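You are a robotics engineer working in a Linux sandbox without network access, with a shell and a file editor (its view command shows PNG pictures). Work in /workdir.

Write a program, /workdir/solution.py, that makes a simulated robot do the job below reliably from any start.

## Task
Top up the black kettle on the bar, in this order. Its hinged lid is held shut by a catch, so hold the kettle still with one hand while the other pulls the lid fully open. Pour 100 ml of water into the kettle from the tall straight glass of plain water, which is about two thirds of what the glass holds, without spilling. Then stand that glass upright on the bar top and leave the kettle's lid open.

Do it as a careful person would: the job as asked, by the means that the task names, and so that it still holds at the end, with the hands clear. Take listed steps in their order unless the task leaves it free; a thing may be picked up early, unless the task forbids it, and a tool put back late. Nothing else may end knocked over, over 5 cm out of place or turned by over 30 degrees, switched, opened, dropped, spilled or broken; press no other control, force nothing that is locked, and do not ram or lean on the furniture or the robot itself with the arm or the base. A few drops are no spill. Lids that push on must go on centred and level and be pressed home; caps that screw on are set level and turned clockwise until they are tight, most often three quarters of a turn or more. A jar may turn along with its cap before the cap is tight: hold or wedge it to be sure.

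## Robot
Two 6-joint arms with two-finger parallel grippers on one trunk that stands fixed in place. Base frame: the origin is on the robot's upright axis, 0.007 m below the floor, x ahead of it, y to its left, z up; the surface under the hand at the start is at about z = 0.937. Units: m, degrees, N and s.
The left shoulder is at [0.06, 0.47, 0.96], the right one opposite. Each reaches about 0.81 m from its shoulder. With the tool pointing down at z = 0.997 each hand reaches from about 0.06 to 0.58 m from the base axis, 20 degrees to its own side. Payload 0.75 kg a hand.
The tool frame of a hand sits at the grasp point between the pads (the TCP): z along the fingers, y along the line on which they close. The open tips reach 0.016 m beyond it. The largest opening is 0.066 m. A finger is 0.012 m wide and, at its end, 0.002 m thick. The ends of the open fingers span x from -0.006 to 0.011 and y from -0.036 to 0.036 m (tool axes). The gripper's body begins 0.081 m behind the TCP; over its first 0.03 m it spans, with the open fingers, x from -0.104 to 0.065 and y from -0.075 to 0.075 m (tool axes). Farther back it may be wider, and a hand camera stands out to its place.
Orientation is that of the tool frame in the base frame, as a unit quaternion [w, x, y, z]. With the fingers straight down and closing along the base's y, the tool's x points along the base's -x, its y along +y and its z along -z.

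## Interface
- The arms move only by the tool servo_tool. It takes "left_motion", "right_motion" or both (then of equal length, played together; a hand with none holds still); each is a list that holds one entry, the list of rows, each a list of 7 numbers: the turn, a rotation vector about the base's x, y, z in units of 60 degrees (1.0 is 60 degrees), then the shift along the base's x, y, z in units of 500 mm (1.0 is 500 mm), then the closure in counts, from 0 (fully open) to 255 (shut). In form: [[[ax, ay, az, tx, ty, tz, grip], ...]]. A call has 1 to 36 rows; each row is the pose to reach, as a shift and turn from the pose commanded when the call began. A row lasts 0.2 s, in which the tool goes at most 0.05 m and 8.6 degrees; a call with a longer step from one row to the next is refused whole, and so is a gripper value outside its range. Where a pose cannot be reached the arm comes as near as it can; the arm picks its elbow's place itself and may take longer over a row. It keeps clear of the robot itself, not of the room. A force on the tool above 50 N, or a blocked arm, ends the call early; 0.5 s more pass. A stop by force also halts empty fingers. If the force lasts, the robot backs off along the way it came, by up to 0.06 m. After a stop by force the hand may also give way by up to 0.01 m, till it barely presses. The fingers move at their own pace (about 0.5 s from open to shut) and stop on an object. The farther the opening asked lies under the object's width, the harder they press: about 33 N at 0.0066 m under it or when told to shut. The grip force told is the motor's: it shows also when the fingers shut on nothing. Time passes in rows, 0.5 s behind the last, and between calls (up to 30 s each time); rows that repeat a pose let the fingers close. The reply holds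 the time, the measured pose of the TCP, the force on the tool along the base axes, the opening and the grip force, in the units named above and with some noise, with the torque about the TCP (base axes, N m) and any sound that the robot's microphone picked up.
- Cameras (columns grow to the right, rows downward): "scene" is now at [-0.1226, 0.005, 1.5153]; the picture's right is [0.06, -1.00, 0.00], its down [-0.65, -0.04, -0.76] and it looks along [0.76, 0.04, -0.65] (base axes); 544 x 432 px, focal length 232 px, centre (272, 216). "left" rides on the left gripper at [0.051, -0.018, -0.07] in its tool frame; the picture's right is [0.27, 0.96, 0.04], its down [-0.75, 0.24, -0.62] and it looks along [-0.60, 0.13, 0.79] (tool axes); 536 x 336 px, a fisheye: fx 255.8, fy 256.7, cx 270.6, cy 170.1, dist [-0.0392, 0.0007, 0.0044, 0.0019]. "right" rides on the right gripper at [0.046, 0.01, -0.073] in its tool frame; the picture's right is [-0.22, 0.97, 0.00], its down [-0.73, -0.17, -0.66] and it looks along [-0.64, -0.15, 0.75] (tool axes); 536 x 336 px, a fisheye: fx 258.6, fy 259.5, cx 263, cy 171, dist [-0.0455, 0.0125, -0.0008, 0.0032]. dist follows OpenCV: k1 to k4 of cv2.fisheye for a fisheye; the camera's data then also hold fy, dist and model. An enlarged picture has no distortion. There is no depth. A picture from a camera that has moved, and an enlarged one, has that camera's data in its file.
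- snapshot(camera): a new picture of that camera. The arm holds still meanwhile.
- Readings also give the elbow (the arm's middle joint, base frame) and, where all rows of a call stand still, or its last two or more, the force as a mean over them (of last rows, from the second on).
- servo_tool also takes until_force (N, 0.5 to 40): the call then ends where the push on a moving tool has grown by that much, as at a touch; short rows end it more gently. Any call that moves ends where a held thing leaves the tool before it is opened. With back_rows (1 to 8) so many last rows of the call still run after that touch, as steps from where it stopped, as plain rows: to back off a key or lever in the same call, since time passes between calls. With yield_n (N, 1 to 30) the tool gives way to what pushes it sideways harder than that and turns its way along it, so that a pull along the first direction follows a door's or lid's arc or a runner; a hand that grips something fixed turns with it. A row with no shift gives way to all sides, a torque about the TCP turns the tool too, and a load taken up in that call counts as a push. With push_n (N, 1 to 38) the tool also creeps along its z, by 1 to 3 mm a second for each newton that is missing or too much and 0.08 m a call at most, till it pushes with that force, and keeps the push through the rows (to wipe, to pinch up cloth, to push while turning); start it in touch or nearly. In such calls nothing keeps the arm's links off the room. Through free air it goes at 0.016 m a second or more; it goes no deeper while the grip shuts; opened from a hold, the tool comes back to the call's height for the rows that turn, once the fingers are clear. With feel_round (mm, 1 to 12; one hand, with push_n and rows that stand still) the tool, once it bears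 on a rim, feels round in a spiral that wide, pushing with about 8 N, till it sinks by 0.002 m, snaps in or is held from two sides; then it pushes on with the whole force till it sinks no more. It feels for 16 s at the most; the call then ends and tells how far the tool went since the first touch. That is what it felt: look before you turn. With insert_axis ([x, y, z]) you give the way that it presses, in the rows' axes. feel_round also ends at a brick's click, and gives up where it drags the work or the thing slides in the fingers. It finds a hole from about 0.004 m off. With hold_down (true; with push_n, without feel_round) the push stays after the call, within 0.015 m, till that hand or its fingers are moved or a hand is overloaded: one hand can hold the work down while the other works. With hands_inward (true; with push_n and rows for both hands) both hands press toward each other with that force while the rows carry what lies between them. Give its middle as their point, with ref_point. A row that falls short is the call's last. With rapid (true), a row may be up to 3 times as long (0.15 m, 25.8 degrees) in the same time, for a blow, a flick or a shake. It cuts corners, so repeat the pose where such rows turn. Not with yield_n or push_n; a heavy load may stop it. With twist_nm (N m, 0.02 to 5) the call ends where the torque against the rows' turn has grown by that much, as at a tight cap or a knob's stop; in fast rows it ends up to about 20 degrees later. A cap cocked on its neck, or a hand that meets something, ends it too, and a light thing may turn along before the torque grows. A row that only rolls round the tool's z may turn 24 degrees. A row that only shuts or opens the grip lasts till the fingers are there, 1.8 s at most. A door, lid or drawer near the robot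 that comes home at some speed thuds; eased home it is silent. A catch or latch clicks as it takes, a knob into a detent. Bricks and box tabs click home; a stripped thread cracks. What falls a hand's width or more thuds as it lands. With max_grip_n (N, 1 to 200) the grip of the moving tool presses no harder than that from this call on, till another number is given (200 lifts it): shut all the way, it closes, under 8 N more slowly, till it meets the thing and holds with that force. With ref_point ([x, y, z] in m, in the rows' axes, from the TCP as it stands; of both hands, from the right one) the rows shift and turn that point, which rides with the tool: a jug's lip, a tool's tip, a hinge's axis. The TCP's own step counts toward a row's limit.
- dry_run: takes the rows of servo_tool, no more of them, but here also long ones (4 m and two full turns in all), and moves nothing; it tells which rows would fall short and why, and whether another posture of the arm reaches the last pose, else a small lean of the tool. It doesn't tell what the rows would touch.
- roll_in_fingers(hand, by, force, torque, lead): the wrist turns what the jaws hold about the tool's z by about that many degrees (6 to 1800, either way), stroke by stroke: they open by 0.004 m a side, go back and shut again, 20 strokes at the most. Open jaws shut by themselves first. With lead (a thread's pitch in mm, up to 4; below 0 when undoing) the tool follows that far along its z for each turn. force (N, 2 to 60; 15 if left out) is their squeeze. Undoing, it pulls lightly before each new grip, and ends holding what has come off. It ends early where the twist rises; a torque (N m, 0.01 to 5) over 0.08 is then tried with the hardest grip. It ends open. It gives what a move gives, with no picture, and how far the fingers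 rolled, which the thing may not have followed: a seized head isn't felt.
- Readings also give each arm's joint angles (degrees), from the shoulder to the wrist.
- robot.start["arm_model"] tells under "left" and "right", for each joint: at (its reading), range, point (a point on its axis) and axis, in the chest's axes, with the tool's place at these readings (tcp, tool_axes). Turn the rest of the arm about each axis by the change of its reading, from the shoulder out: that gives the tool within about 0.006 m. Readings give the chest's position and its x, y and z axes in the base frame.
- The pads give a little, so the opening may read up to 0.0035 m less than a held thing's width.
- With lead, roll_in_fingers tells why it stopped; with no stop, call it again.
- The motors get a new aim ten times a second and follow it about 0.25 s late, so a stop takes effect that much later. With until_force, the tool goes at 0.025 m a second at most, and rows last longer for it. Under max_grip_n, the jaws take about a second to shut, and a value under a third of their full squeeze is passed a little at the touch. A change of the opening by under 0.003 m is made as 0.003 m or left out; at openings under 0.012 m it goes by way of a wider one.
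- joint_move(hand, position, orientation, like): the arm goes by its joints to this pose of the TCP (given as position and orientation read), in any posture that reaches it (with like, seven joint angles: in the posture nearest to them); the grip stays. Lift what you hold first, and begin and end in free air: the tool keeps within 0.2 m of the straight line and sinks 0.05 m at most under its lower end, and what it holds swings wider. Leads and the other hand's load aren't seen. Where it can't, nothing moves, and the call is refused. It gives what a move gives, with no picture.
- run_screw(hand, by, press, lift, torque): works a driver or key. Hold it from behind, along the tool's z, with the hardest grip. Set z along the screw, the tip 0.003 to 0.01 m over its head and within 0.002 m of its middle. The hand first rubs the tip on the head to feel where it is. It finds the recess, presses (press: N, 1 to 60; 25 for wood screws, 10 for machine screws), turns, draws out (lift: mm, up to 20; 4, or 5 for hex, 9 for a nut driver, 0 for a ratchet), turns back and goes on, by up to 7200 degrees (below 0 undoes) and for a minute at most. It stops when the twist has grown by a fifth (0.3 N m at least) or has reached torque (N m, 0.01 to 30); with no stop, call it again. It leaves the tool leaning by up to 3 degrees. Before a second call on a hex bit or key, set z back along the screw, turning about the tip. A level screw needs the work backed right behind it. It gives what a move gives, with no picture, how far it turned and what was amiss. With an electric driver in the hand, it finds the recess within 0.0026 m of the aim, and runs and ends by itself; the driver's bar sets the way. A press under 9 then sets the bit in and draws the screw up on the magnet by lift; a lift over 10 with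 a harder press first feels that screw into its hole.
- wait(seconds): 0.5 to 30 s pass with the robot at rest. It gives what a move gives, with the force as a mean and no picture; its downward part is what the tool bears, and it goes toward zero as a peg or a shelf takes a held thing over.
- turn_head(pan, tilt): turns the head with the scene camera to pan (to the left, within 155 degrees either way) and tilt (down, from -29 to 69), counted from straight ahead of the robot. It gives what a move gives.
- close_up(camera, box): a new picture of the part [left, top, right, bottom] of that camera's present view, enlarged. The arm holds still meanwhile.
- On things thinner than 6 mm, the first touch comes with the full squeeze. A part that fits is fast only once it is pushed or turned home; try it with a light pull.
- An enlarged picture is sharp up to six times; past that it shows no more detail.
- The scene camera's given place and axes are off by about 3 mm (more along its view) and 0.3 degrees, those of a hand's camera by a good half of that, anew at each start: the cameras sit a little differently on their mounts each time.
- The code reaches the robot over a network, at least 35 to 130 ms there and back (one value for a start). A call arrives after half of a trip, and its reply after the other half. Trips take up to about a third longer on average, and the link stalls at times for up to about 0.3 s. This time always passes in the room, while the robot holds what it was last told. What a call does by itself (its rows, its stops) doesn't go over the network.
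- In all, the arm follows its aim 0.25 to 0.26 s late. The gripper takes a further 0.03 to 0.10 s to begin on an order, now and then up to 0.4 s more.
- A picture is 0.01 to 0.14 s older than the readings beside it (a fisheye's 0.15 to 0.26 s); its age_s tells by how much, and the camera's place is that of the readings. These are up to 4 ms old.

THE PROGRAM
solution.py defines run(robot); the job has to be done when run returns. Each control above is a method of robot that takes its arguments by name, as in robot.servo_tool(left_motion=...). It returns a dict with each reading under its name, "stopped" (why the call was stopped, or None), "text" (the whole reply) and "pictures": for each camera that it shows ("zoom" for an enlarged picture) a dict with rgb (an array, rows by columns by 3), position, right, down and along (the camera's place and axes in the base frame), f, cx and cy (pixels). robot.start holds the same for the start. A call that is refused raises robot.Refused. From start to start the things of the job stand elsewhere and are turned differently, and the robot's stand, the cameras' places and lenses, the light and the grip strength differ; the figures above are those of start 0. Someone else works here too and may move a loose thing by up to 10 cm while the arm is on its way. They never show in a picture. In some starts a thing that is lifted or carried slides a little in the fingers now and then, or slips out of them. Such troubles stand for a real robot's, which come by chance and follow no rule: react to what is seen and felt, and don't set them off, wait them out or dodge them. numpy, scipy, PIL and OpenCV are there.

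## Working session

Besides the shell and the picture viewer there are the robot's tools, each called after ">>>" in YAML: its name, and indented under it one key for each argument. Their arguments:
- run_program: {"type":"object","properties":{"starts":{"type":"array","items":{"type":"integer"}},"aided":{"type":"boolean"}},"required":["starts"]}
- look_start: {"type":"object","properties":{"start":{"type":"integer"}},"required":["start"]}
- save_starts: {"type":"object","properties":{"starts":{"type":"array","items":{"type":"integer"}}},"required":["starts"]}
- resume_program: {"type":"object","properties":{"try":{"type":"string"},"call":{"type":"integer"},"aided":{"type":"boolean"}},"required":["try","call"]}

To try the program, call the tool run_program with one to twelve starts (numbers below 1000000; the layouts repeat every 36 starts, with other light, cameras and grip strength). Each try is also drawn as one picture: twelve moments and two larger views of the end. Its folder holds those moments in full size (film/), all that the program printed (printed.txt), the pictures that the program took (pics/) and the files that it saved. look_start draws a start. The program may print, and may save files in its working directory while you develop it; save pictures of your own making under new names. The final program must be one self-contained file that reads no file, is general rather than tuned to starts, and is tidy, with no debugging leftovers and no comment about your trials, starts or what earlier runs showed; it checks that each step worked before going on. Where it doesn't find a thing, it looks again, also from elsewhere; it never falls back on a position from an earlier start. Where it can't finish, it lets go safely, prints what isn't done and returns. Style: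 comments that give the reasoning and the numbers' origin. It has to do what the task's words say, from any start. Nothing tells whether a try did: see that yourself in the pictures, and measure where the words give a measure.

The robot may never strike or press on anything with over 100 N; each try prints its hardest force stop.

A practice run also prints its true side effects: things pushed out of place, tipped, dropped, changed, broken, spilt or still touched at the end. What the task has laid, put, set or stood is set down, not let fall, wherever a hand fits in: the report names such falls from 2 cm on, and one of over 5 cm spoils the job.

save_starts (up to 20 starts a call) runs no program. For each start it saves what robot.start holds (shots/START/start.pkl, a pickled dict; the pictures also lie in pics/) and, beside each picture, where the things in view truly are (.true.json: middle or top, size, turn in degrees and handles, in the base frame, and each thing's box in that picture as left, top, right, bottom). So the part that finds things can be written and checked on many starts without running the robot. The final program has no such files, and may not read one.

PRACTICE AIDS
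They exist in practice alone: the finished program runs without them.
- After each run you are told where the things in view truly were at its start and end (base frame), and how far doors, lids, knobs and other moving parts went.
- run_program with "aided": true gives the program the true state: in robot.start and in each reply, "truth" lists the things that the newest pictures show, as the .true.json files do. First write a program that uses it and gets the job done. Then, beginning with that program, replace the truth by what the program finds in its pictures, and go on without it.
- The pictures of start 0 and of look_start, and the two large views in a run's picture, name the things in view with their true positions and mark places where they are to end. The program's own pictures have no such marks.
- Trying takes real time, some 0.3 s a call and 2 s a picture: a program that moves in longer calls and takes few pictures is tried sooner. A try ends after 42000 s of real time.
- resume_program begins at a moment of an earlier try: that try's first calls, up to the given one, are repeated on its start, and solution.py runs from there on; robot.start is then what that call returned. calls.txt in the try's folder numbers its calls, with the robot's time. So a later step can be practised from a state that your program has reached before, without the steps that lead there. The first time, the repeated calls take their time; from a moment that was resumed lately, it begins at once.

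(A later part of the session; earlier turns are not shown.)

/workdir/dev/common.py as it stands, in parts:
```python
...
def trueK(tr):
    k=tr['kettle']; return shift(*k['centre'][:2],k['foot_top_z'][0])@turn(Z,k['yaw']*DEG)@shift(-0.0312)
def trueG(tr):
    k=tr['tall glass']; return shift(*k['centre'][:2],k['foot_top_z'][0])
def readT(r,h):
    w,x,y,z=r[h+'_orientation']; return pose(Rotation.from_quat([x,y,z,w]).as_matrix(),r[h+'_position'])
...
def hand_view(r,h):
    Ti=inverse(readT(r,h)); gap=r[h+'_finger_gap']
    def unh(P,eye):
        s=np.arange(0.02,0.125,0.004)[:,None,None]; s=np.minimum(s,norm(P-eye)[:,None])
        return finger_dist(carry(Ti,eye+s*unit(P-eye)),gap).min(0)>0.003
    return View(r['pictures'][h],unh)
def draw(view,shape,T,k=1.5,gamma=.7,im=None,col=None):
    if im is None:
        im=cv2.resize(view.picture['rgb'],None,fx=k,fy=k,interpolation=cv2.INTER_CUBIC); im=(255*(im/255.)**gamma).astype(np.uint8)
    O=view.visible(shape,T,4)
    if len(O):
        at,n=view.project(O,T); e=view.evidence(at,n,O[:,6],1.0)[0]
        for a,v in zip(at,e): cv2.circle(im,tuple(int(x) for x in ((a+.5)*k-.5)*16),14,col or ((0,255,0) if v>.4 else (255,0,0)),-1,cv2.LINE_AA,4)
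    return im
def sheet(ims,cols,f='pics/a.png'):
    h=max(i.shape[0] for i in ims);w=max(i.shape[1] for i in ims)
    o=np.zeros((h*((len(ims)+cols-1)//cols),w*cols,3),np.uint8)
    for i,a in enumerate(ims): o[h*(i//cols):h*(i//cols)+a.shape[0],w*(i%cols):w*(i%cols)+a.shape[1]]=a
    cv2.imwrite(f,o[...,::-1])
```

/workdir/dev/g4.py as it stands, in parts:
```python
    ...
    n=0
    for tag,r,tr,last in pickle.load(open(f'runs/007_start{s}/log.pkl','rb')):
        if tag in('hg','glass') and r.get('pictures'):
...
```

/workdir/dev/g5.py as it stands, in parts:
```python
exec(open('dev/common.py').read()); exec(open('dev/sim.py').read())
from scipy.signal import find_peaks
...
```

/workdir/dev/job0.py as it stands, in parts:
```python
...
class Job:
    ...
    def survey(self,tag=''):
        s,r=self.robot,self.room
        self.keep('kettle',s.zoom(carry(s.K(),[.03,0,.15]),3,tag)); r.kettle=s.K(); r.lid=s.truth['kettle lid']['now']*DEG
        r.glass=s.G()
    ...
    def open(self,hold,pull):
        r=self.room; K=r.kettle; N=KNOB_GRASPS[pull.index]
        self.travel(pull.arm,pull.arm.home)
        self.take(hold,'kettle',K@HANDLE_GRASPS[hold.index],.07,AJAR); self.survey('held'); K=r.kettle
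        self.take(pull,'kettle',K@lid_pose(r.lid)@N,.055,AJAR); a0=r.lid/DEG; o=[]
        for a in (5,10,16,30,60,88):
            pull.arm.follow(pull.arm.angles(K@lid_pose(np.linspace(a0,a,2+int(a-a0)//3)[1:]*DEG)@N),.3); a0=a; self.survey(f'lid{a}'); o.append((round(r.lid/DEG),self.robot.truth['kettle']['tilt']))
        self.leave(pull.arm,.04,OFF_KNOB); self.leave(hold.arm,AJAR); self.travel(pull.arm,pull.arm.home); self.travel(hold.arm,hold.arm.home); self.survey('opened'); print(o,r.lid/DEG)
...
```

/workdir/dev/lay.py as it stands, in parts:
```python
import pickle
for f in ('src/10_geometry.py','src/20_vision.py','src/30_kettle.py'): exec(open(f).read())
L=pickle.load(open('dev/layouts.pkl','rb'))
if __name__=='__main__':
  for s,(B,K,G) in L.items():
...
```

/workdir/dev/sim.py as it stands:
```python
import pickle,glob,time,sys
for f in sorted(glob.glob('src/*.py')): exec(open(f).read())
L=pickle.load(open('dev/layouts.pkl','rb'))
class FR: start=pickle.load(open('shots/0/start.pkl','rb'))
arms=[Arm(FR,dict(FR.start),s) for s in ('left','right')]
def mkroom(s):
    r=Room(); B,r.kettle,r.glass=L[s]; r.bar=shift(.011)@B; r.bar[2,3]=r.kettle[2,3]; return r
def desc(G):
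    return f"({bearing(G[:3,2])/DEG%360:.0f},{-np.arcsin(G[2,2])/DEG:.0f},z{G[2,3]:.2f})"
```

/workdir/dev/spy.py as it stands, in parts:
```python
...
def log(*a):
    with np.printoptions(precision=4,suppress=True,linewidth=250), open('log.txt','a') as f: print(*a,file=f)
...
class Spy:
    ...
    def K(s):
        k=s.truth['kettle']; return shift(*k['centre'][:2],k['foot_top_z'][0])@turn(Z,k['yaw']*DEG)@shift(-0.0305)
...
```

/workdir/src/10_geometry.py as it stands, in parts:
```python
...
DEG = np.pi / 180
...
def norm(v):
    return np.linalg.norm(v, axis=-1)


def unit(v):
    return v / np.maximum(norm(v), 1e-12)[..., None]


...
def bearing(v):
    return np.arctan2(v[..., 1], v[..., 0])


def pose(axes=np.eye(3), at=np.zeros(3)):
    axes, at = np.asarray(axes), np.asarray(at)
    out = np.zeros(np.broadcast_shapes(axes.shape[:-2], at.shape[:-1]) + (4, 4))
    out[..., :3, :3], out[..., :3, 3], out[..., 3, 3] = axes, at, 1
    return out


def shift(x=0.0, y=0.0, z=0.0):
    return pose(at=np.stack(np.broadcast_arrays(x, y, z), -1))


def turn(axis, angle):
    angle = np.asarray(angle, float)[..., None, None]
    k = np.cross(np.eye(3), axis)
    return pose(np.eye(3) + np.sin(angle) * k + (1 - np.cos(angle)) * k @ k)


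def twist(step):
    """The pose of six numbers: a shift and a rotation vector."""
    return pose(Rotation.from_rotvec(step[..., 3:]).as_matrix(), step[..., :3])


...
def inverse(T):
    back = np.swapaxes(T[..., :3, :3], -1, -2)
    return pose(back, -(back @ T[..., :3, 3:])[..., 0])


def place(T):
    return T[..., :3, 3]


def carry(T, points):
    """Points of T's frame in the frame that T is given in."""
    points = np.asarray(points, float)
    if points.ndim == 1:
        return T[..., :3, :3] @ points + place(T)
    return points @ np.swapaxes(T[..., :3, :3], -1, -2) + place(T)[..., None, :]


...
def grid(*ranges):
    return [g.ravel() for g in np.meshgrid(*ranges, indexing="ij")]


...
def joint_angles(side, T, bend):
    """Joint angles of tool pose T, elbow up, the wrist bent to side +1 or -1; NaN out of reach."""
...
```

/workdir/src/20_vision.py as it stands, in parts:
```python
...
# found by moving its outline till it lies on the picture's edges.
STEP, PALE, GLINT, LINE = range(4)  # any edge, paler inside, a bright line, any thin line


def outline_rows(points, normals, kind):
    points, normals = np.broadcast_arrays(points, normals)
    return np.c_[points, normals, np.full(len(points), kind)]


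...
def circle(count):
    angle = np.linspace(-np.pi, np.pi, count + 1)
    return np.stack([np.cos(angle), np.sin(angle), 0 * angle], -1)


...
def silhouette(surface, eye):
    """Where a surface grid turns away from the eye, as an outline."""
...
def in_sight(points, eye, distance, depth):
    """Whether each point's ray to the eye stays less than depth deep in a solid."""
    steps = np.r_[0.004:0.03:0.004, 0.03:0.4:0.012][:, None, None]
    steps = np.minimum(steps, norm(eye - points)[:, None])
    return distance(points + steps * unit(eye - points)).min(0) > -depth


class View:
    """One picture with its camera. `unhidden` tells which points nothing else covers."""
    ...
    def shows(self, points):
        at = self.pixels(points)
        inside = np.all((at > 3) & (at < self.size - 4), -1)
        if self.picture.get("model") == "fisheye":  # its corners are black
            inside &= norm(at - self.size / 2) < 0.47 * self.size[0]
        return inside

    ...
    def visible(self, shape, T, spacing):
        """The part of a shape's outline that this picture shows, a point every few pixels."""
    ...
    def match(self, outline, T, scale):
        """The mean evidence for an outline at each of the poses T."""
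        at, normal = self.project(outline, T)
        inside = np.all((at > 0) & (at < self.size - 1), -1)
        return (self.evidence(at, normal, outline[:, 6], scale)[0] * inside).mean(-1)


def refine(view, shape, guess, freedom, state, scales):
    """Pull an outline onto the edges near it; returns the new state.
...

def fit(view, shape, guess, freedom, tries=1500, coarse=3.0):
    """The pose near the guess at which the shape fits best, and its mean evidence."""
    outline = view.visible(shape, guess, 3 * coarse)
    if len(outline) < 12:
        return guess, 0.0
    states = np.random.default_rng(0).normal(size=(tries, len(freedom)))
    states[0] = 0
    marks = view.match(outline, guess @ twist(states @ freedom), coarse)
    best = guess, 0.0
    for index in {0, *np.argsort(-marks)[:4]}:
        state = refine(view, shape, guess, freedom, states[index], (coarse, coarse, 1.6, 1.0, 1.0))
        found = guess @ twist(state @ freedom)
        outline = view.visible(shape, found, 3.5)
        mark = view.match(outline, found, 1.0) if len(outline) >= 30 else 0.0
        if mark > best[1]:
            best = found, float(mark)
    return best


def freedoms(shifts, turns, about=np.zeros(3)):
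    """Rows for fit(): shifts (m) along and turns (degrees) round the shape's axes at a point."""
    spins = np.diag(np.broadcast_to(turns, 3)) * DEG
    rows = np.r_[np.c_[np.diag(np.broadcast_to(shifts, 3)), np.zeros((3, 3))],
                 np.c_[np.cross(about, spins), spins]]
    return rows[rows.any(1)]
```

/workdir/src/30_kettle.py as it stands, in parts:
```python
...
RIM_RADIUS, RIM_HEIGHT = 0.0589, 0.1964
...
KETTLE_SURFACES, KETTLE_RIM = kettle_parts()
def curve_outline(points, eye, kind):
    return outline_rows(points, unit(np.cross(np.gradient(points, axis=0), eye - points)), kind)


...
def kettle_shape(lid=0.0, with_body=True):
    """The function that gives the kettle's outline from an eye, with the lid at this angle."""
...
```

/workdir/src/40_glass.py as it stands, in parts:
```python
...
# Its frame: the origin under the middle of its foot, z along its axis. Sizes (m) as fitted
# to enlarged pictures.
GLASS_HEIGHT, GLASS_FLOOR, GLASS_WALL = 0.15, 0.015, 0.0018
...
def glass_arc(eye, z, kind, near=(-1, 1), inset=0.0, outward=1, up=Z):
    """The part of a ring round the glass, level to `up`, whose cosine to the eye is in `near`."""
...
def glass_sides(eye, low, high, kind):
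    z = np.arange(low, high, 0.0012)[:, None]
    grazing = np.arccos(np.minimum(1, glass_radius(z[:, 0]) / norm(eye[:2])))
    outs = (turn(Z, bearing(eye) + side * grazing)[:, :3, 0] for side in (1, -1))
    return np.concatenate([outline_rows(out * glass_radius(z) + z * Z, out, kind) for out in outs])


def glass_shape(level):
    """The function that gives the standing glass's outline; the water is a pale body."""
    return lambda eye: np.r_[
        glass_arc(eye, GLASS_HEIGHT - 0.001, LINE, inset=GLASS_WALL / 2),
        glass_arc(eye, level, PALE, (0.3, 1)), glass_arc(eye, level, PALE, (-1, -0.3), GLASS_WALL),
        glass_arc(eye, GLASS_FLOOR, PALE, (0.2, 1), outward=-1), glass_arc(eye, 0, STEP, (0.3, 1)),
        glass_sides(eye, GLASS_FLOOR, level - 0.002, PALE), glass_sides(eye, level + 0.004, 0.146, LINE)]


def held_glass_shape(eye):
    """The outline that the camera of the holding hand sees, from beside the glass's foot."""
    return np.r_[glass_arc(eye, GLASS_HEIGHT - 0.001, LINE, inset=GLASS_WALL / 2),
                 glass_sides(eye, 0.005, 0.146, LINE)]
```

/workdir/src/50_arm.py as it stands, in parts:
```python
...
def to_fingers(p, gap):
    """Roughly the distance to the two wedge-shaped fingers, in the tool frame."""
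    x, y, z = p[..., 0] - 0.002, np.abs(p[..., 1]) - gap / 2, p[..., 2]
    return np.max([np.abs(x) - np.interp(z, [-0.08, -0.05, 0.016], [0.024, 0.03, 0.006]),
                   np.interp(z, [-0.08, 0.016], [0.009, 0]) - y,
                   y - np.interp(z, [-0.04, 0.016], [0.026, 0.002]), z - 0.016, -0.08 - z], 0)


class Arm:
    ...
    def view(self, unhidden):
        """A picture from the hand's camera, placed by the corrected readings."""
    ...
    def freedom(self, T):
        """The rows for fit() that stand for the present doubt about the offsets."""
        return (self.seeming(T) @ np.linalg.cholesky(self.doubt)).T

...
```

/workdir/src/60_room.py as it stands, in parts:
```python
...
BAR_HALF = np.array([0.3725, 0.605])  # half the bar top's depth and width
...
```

View /workdir/pics/a.png

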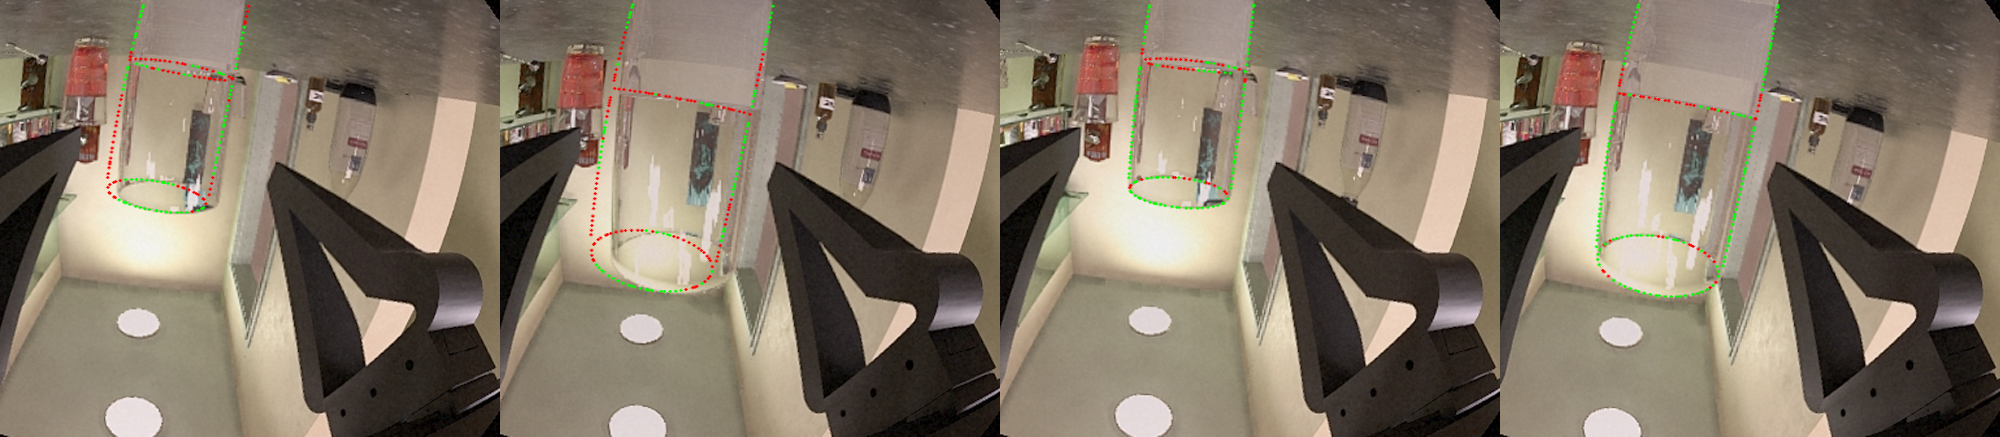

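```bash
cd /workdir && python3 - <<'E'
s=open('src/40_glass.py').read()
a=s.index("def glass_shape"); b=s.index("def held_glass_shape")
s=s[:a]+'''def glass_shape(level):
    """The function that gives the standing glass's outline from an eye.

    Against the dark stone the water is a pale body; from low down it is seen against the wall.
    """
    def shape(eye):
        water = PALE if eye[2] > 0.2 else STEP
        return np.r_[glass_arc(eye, GLASS_HEIGHT - 0.001, LINE, inset=GLASS_WALL / 2),
                     glass_arc(eye, level, water, (0.3, 1), GLASS_WALL / 3),
                     glass_arc(eye, level, water, (-1, -0.3), GLASS_WALL),
                     glass_arc(eye, GLASS_FLOOR, PALE, (0.2, 1), outward=-1),
                     glass_arc(eye, 0, STEP, (0.3, 1)),
                     glass_sides(eye, GLASS_FLOOR, level - 0.002, water),
                     glass_sides(eye, level + 0.004, 0.146, LINE)]
    return shape


'''+s[b:]
open('src/40_glass.py','w').write(s)
E
cat > dev/f5.py <<'E'
exec(open('dev/common.py').read()); exec(open('dev/sim.py').read())
import os
def fview(pic,tool,gap):
    def past(points,eye):
        steps = np.minimum(np.arange(0.02, 0.125, 0.004)[:, None], norm(points - eye))
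        return to_fingers(carry(inverse(tool), eye + steps[..., None] * unit(points - eye)),gap).min(0)>.003
    return View(pic,past)
class A0(Arm):
    def __init__(s,side,tool): s.side=side; s.offsets=np.zeros(9); s.doubt=arms[0].doubt; s._q=joint_angles(side,tool,1)
    q=property(lambda s:s._q)
def items():
    out=[]
    for f in sorted(glob.glob('runs/01[1-4]*/pics.pkl')):
        for p in pickle.load(open(f,'rb')):
            if p['tag'] in('hkettle','hglass'):
                tool=p['tools'][p['side']=='right']; k=p['tag']=='hkettle'
                out.append((f[5:16],p['pic'],tool,p['gap'],p['side'],k,p['truth']['kettle lid']['now']*DEG,p['guess']))
    for s in (0,1,4,6,8,24):
        for tag,r,tr,last in pickle.load(open(f'runs/007_start{s}/log.pkl','rb')):
            if tag in('hk','hg'):
                (h,pic),=r['pictures'].items(); out.append((f'007_{s}',pic,readT(last,h),last[h+'_finger_gap'],h,tag=='hk',0,trueK(tr) if tag=='hk' else trueG(tr)))
    return out
def fit2(view, shape, guess, freedom, tries=900, seed=0):
    rng=np.random.default_rng(seed)
    outline = view.visible(shape, guess, 9)
    if len(outline) < 12: return guess, 0.0
    states = 1.25*rng.normal(size=(tries, len(freedom))); states[0]=0
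    for scale,spread in ((4,.4),(2.5,.2),(1.8,0)):
        marks = view.match(outline, guess @ twist(states @ freedom), scale)
        elite = states[np.argsort(-marks)[:tries//20]]
        states = np.repeat(elite,12,0); states+=spread*rng.normal(size=states.shape)*(np.arange(len(states))%12>0)[:,None]
    best = guess, 0.0
    for state in (0*elite[0],*elite[[0,3,10]]):
        found = guess @ twist(refine(view, shape, guess, freedom, state, (3,2,1.4,1)) @ freedom)
        outline = view.visible(shape, found, 3.5)
        mark = view.match(outline, found, 1.0) if len(outline) >= 30 else 0.0
        if mark > best[1]: best = found, float(mark)
    return best
if __name__=='__main__':
    I=items(); ref=[]
    for name,pic,tool,gap,side,k,lid,G in I:
        v=fview(pic,tool,gap); sh=kettle_shape(lid) if k else glass_shape(.0725); fr=A0(side,tool).freedom(G)
        t=time.time(); a=fit(v,sh,G,fr); t1=time.time(); b=fit2(v,sh,G,fr); t2=time.time(); c=fit2(v,sh,max(a,b,key=lambda x:x[1])[0],fr,1500,1)
        ref.append(max(a,b,c,key=lambda x:x[1])); print(name[-7:],'K' if k else 'G',round(a[1],2),round(b[1],2),round(c[1],2),end=' | ')
    print(t1-t,t2-t1); pickle.dump(ref,open('dev/ref.pkl','wb'))
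E
python3 dev/f5.py
```

```text
start26 K 0.86 0.86 0.86 | start26 K 0.83 0.84 0.85 | start26 K 0.81 0.81 0.81 | start26 K 0.84 0.84 0.84 | start26 K 0.64 0.66 0.66 | start26 K 0.66 0.67 0.68 | start26 G 0.52 0.52 0.52 | start26 G 0.61 0.6 0.6 | start26 K 0.8 0.8 0.8 | start26 K 0.82 0.82 0.82 | start9/ K 0.84 0.85 0.84 | start9/ K 0.82 0.82 0.82 | start9/ K 0.8 0.8 0.8 | start9/ K 0.78 0.78 0.78 | start3/ K 0.79 0.79 0.79 | start3/ K 0.78 0.77 0.77 | start3/ K 0.6 0.6 0.61 | start3/ K 0.69 0.69 0.7 | start19 K 0.78 0.78 0.78 | start19 K 0.78 0.78 0.78 | start19 K 0.79 0.79 0.79 | start19 K 0.77 0.77 0.77 | start19 K 0.39 0.45 0.49 | start19 K 0.72 0.72 0.73 | start19 G 0.72 0.72 0.72 | start19 G 0.73 0.72 0.73 | start19 G 0.71 0.71 0.71 | start19 G 0.72 0.72 0.72 | 007_0 K 0.52 0.52 0.53 | 007_0 K 0.51 0.57 0.56 | 007_0 K 0.73 0.73 0.73 | 007_0 K 0.8 0.8 0.81 | 007_0 K 0.56 0.55 0.57 | 007_0 K 0.46 0.46 0.46 | 007_0 K 0.7 0.7 0.7 | 007_0 K 0.78 0.77 0.78 | 007_0 K 0.75 0.75 0.74 | 007_0 G 0.71 0.72 0.72 | 007_0 G 0.75 0.75 0.75 | 007_0 G 0.71 0.72 0.71 | 007_0 K 0.62 0.62 0.61 | 007_0 K 0.67 0.67 0.68 | 007_0 K 0.74 0.74 0.75 | 007_0 K 0.79 0.78 0.78 | 007_0 K 0.76 0.77 0.78 | 007_0 K 0.8 0.8 0.8 | 007_0 K 0.75 0.75 0.76 | 007_0 K 0.85 0.85 0.84 | 007_0 K 0.73 0.73 0.74 | 007_1 K 0.74 0.74 0.73 | 007_1 K 0.72 0.72 0.72 | 007_1 K 0.55 0.6 0.61 | 007_1 K 0.75 0.75 0.75 | 007_1 K 0.82 0.83 0.82 | 007_1 K 0.58 0.58 0.58 | 007_1 K 0.68 0.68 0.68 | 007_1 K 0.79 0.79 0.79 | 007_1 K 0.81 0.81 0.81 | 007_1 G 0.73 0.74 0.73 | 007_1 G 0.64 0.64 0.64 | 007_1 G 0.8 0.8 0.79 | 007_1 K 0.77 0.77 0.77 | 007_1 K 0.55 0.55 0.57 | 007_1 K 0.59 0.59 0.58 | 007_1 K 0.58 0.58 0.56 | 007_1 K 0.74 0.74 0.74 | 007_1 K 0.77 0.77 0.78 | 007_1 K 0.73 0.73 0.73 | 007_1 K 0.66 0.66 0.67 | 007_1 K 0.78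 0.78 0.78 | 007_4 K 0.72 0.72 0.72 | 007_4 K 0.84 0.84 0.84 | 007_4 K 0.66 0.67 0.67 | 007_4 K 0.83 0.83 0.84 | 007_4 K 0.76 0.76 0.76 | 007_4 K 0.45 0.68 0.69 | 007_4 K 0.64 0.64 0.65 | 007_4 K 0.68 0.68 0.69 | 007_4 K 0.72 0.73 0.75 | 007_4 G 0.72 0.72 0.71 | 007_4 G 0.71 0.71 0.71 | 007_4 G 0.0 0.0 0.0 | 007_6 K 0.75 0.75 0.75 | 007_6 K 0.77 0.77 0.76 | 007_6 K 0.66 0.67 0.67 | 007_6 K 0.74 0.74 0.73 | 007_6 K 0.73 0.71 0.73 | 007_6 K 0.8 0.8 0.8 | 007_6 K 0.73 0.73 0.75 | 007_6 K 0.79 0.79 0.79 | 007_6 K 0.74 0.73 0.74 | 007_6 G 0.59 0.6 0.6 | 007_6 G 0.62 0.63 0.6 | 007_6 G 0.67 0.66 0.66 | 007_6 K 0.69 0.69 0.72 | 007_6 K 0.68 0.68 0.7 | 007_6 K 0.59 0.59 0.6 | 007_6 K 0.6 0.59 0.66 | 007_6 K 0.62 0.62 0.62 | 007_6 K 0.71 0.71 0.71 | 007_6 K 0.78 0.78 0.78 | 007_6 K 0.79 0.79 0.78 | 007_6 K 0.64 0.63 0.64 | 007_8 K 0.69 0.69 0.68 | 007_8 K 0.78 0.77 0.78 | 007_8 K 0.74 0.74 0.75 | 007_8 K 0.71 0.72 0.72 | 007_8 K 0.76 0.76 0.76 | 007_8 K 0.65 0.65 0.65 | 007_8 K 0.65 0.66 0.66 | 007_8 K 0.83 0.84 0.84 | 007_8 K 0.63 0.64 0.64 | 007_8 G 0.71 0.71 0.72 | 007_8 G 0.68 0.68 0.68 | 007_8 G 0.68 0.68 0.68 | 007_8 K 0.63 0.63 0.64 | 007_8 K 0.59 0.6 0.59 | 007_8 K 0.79 0.78 0.79 | 007_8 K 0.82 0.81 0.81 | 007_8 K 0.81 0.81 0.81 | 007_8 K 0.79 0.8 0.8 | 007_8 K 0.68 0.68 0.68 | 007_8 K 0.77 0.77 0.76 | 007_8 K 0.79 0.78 0.78 | 007_24 K 0.67 0.55 0.6 | 007_24 K 0.72 0.72 0.72 | 007_24 K 0.72 0.73 0.72 | 007_24 K 0.54 0.53 0.53 | 007_24 K 0.46 0.48 0.47 | 007_24 K 0.76 0.76 0.76 | 007_24 K 0.83 0.84 0.84 | 007_24 K 0.69 0.7 0.7 | 007_24 K 0.79 0.78 0.77 | 007_24 G 0.48 0.49 0.5 | 007_24 G 0.75 0.75 0.75 | 007_24 G 0.58 0.57 0.59 | 007_24 K 0.64 0.64 0.63 | 007_24 K 0.62 0.62 0.63 | 007_24 K 0.48 0.48 0.49 | 007_24 K 0.74 0.71 0.72 | 007_24 K 0.82 0.82 0.82 | 007_24 K 0.8 0.8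 0.82 | 007_24 K 0.68 0.68 0.71 | 007_24 K 0.63 0.65 0.64 | 007_24 K 0.78 0.78 0.78 | 0.5063803195953369 0.3842453956604004
```

```bash
cd /workdir && cat > dev/f6.py <<'E'
__name__='x'
exec(open('dev/f5.py').read())
I=items(); ref=pickle.load(open('dev/ref.pkl','rb')); ims=[]
for (name,pic,tool,gap,side,k,lid,G),(T,m) in zip(I,ref):
    if 0<m<.55:
        v=fview(pic,tool,gap); sh=kettle_shape(lid) if k else glass_shape(.0725); print(name,round(m,2)); ims.append(draw(v,sh,T,1.1,.6)[:,60:530])
sheet(ims,4)
E
python3 dev/f6.py
```

```text
011_start26 0.52
013_start19 0.49
007_0 0.53
007_0 0.46
007_24 0.54
007_24 0.48
007_24 0.5
007_24 0.49
```

View /workdir/pics/a.png

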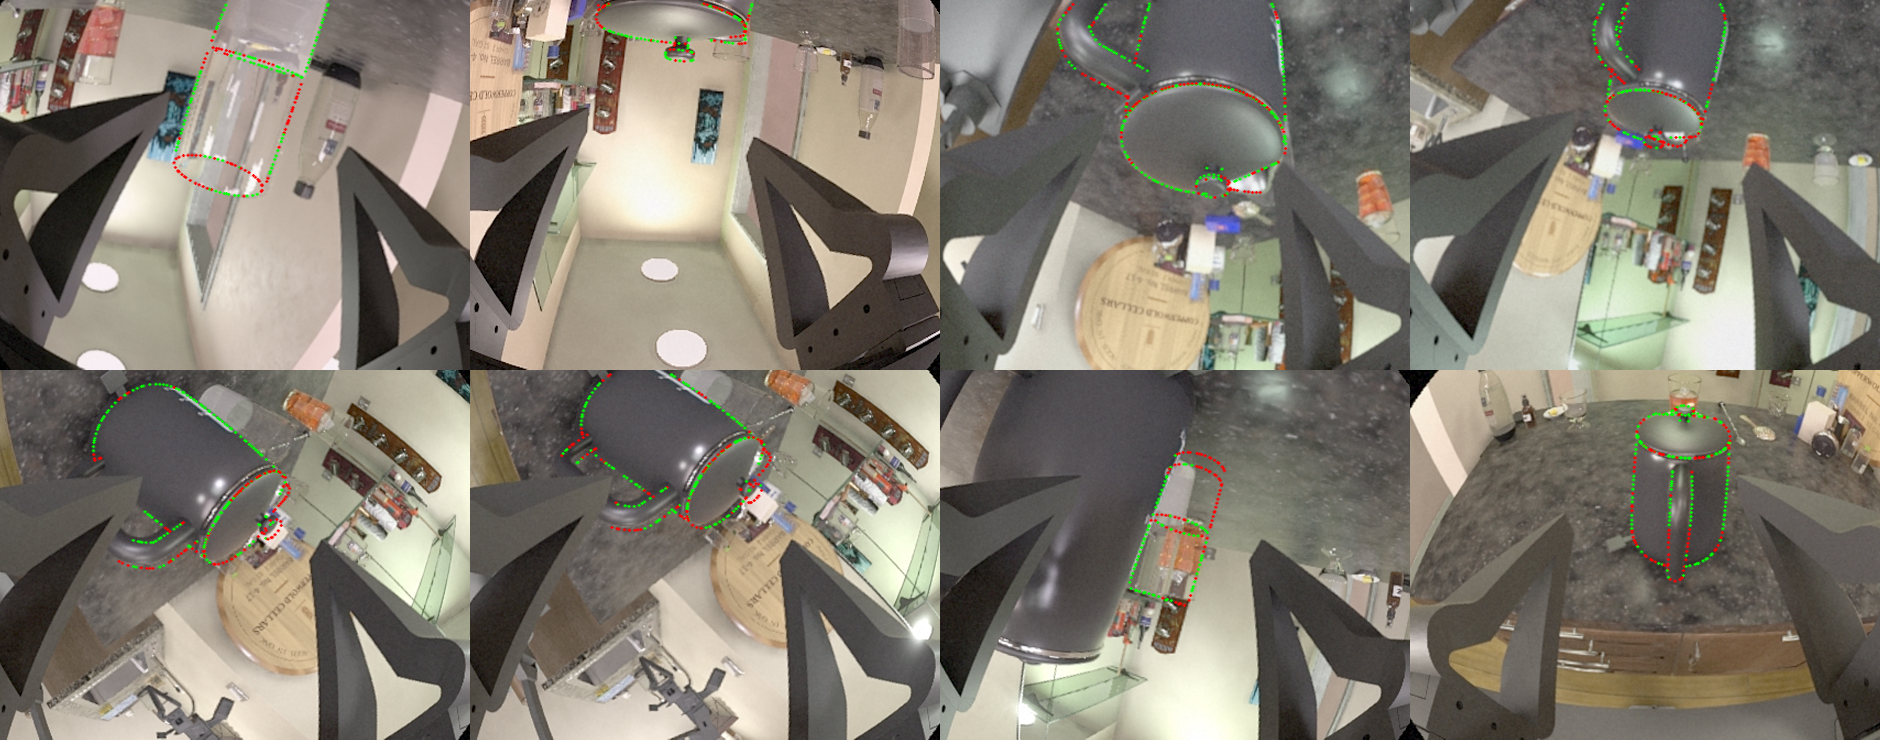

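```bash
cd /workdir && python3 - <<'E'
s=open('src/20_vision.py').read()
a=s.index("def fit(view"); b=s.index("def freedoms")
s=s[:a]+'''def judged(view, shape, T):
    """A pose with its mean evidence, and the sum beyond the 0.25 that bare stone gives."""
    outline = view.visible(shape, T, 3.5)
    mark = float(view.match(outline, T, 1.0)) if len(outline) >= 30 else 0.0
    return Fit(T, mark, (mark - 0.25) * len(outline))


def polish(view, shape, guess, freedom, state=0.0):
    state = refine(view, shape, guess, freedom, state + np.zeros(len(freedom)), (3, 2, 1.4, 1))
    return judged(view, shape, guess @ twist(state @ freedom))


def fit(view, shape, guess, freedom, tries=900):
    """The best Fit near the guess: random poses, bred from coarse to fine, then polished."""
    rng, outline = np.random.default_rng(0), view.visible(shape, guess, 9)
    if len(outline) < 12:
        return Fit(guess, 0.0, 0.0)
    states = 1.25 * rng.normal(size=(tries, len(freedom)))
    for scale, spread in ((4, 0.4), (2.5, 0.2), (1.8, 0)):
        marks = view.match(outline, guess @ twist(states @ freedom), scale)
        best = states[np.argsort(-marks)[:tries // 20]]
        states = np.r_[best, rng.normal(np.repeat(best, 11, axis=0), spread)]
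    return max((polish(view, shape, guess, freedom, state) for state in (0.0, *best[[0, 3, 9]])),
               key=lambda found: found.support)


'''+s[b:]
s=s.replace("any thin line\n","any thin line\nFit = namedtuple(\"Fit\", \"pose mark support\")\n")
open('src/20_vision.py','w').write(s)
E
cat > src/65_find.py <<'E'
# ---------------------------------------------------------------- finding things in pictures

def bar_shape(_eye):
    """Those edges of the 45 mm thick slab that stand out from what lies behind them."""
    x, y = BAR_HALF
    edges = (((-x, -y, -0.045), (-x, y, -0.045), -X - Z), ((-x, y, 0), (0.15, y, 0), Y),
             ((-x, -y, 0), (0, -y, 0), -Y), ((x, -0.2, 0), (x, 0.4, 0), X))
    return np.concatenate([outline_rows(np.linspace(a, b, int(100 * norm(np.subtract(b, a)))), out, STEP)
                           for a, b, out in edges])


def find_bar(view):
    """The bar's Fit. Its height is the task's rough figure till the kettle's foot tells better."""
    x, y, angle = grid(np.arange(0.5, 0.95, 0.015), np.arange(-0.7, 0.7, 0.025), np.arange(-16, 17, 2) * DEG)
    poses = shift(x, y, 0.93) @ turn(Z, angle)
    marks = np.concatenate([view.match(bar_shape(None)[::4], part, 3.0) for part in np.array_split(poses, 8)])
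    return fit(view, bar_shape, poses[np.argmax(marks)], freedoms([0.015, 0.02, 0], [0, 0, 1.5]), 300)


def likely_places(view, bar, shape, count):
    """The poses on the bar at which a round thing's outline fits best."""
    x, y = np.meshgrid(np.arange(-0.35, 0.24, 0.007), np.arange(-0.5, 0.56, 0.007), indexing="ij")
    spots = carry(bar, np.stack([x, y, 0 * x], -1))
    poses = pose(at=spots) @ turn(Z, bearing(spots - view.eye))
    marks = np.zeros(x.shape)
    for i, j in zip(*grid(range(0, x.shape[0], 12), range(0, x.shape[1], 12))):
        patch = np.s_[i:i + 12, j:j + 12]  # small enough for one outline to do for all of it
        middle = poses[patch][tuple(np.array(x[patch].shape) // 2)]
        if view.shows(carry(middle, 0.07 * Z)):
            scale = round(0.007 * view.picture["f"] / norm(place(middle) - view.eye) + 0.5) / 2
            outline = view.visible(shape, middle, 3 * scale)
            if len(outline) >= 20:
                marks[patch] = view.match(outline, poses[patch], scale)
    peaks = (marks == ndimage.maximum_filter(marks, 9)) & (marks > 0)
    return poses[peaks][np.argsort(-marks[peaks])[:count]]


def round_kettle_shape(eye):
    """What shows of the kettle however it is turned: its flanks and the near side of its rim."""
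    flanks, rim = silhouette(KETTLE_SURFACES[0][::2, ::2], eye), circle(80) * RIM_RADIUS + RIM_HEIGHT * Z
    return np.r_[flanks[(flanks[:, 2] > 0.02) & (flanks[:, 2] < 0.16)],
                 curve_outline(rim, eye, LINE)[rim[:, :2] @ unit(eye[:2]) > -0.02]]


E
cat > dev/s1.py <<'E'
exec(open('dev/sim.py').read())
import json
for s in range(36):
    d=pickle.load(open(f'shots/{s}/start.pkl','rb')); v=View(d['pictures']['scene']); _,K,G=L[s]; t=time.time()
    B=find_bar(v); t1=time.time(); T={t['name']:t for t in json.load(open(f'shots/{s}/pics/000_scene.true.json'))['things']}
    ks=likely_places(v,B.pose,round_kettle_shape,6); t2=time.time(); e=norm(place(ks)-place(K))
    B2=B.pose.copy(); B2[2,3]=K[2,3]
    v.unhidden=lambda p,eye:in_sight(carry(inverse(K),p),carry(inverse(K),eye),to_kettle,0)
    gs=likely_places(v,B2,glass_shape(.0725),6); e2=norm(place(gs)-place(G))
    print(s,round(B.mark,2),np.round((place(B.pose)-T['bar top']['top'])*1e3) if 'bar top' in T else '','K',np.argmin(e),round(e.min()*1e3),'G',np.argmin(e2),round(e2.min()*1e3),end=' | ')
print(t1-t,t2-t1,time.time()-t2)
E
python3 dev/s1.py
```

```text
0 0.61  K 0 14 G 0 4 | 1 0.7 [0. 3. 2.] K 0 18 G 0 9 | 2 0.7  K 0 14 G 0 9 | 3 0.68 [-2. -9.  0.] K 0 14 G 0 3 | 4 0.59  K 1 15 G 3 48 | 5 0.72 [ 0. -1. -5.] K 0 7 G 0 3 | 6 0.69 [-2. -5.  2.] K 0 2 G 2 2 | 7 0.61 [ 2. -9. -8.] K 1 21 G 1 7 | 8 0.67 [ 6. 12. -7.] K 0 32 G 0 8 | 9 0.62 [14. -7. -9.] K 0 33 G 0 16 | 10 0.67 [-1. -7.  6.] K 1 28 G 0 8 | 11 0.64 [-5.  3. -2.] K 0 15 G 0 5 | 12 0.72 [-8. -1.  7.] K 2 49 G 0 4 | 13 0.7 [-5. -3.  6.] K 4 178 G 0 7 | 14 0.64  K 0 16 G 0 4 | 15 0.63 [-1.  3. -1.] K 0 14 G 1 6 | 16 0.69 [ 5. 14. -9.] K 0 10 G 0 3 | 17 0.73 [ 2. -5. -7.] K 1 10 G 0 3 | 18 0.62 [ 2. -5.  6.] K 0 7 G 0 13 | 19 0.69 [-6. -2.  7.]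 K 1 11 G 0 5 | 20 0.66  K 0 29 G 0 4 | 21 0.66  K 0 23 G 0 3 | 22 0.73 [-2. 10.  2.] K 4 6 G 0 7 | 23 0.68  K 0 23 G 1 7 | 24 0.72  K 0 23 G 0 38 | 25 0.68  K 0 24 G 0 8 | 26 0.65 [-2. -2.  4.] K 2 12 G 0 4 | 27 0.64  K 0 39 G 0 5 | 28 0.74 [-6.  4. 10.] K 3 38 G 0 7 | 29 0.62 [  4. -11.  -8.] K 0 12 G 1 3 | 30 0.63 [  2. -12.  -7.] K 1 25 G 0 4 | 31 0.66 [ 2. -9. -4.] K 0 8 G 0 11 | 32 0.69 [-3.  6.  7.] K 0 24 G 0 12 | 33 0.71 [-3.  1.  8.] K 2 29 G 0 9 | 34 0.76 [-10.   3.   9.] K 1 11 G 0 3 | 35 0.66 [-9. -2.  8.] K 3 21 G 0 1 | 0.5184493064880371 0.1902918815612793 0.37656164169311523
```

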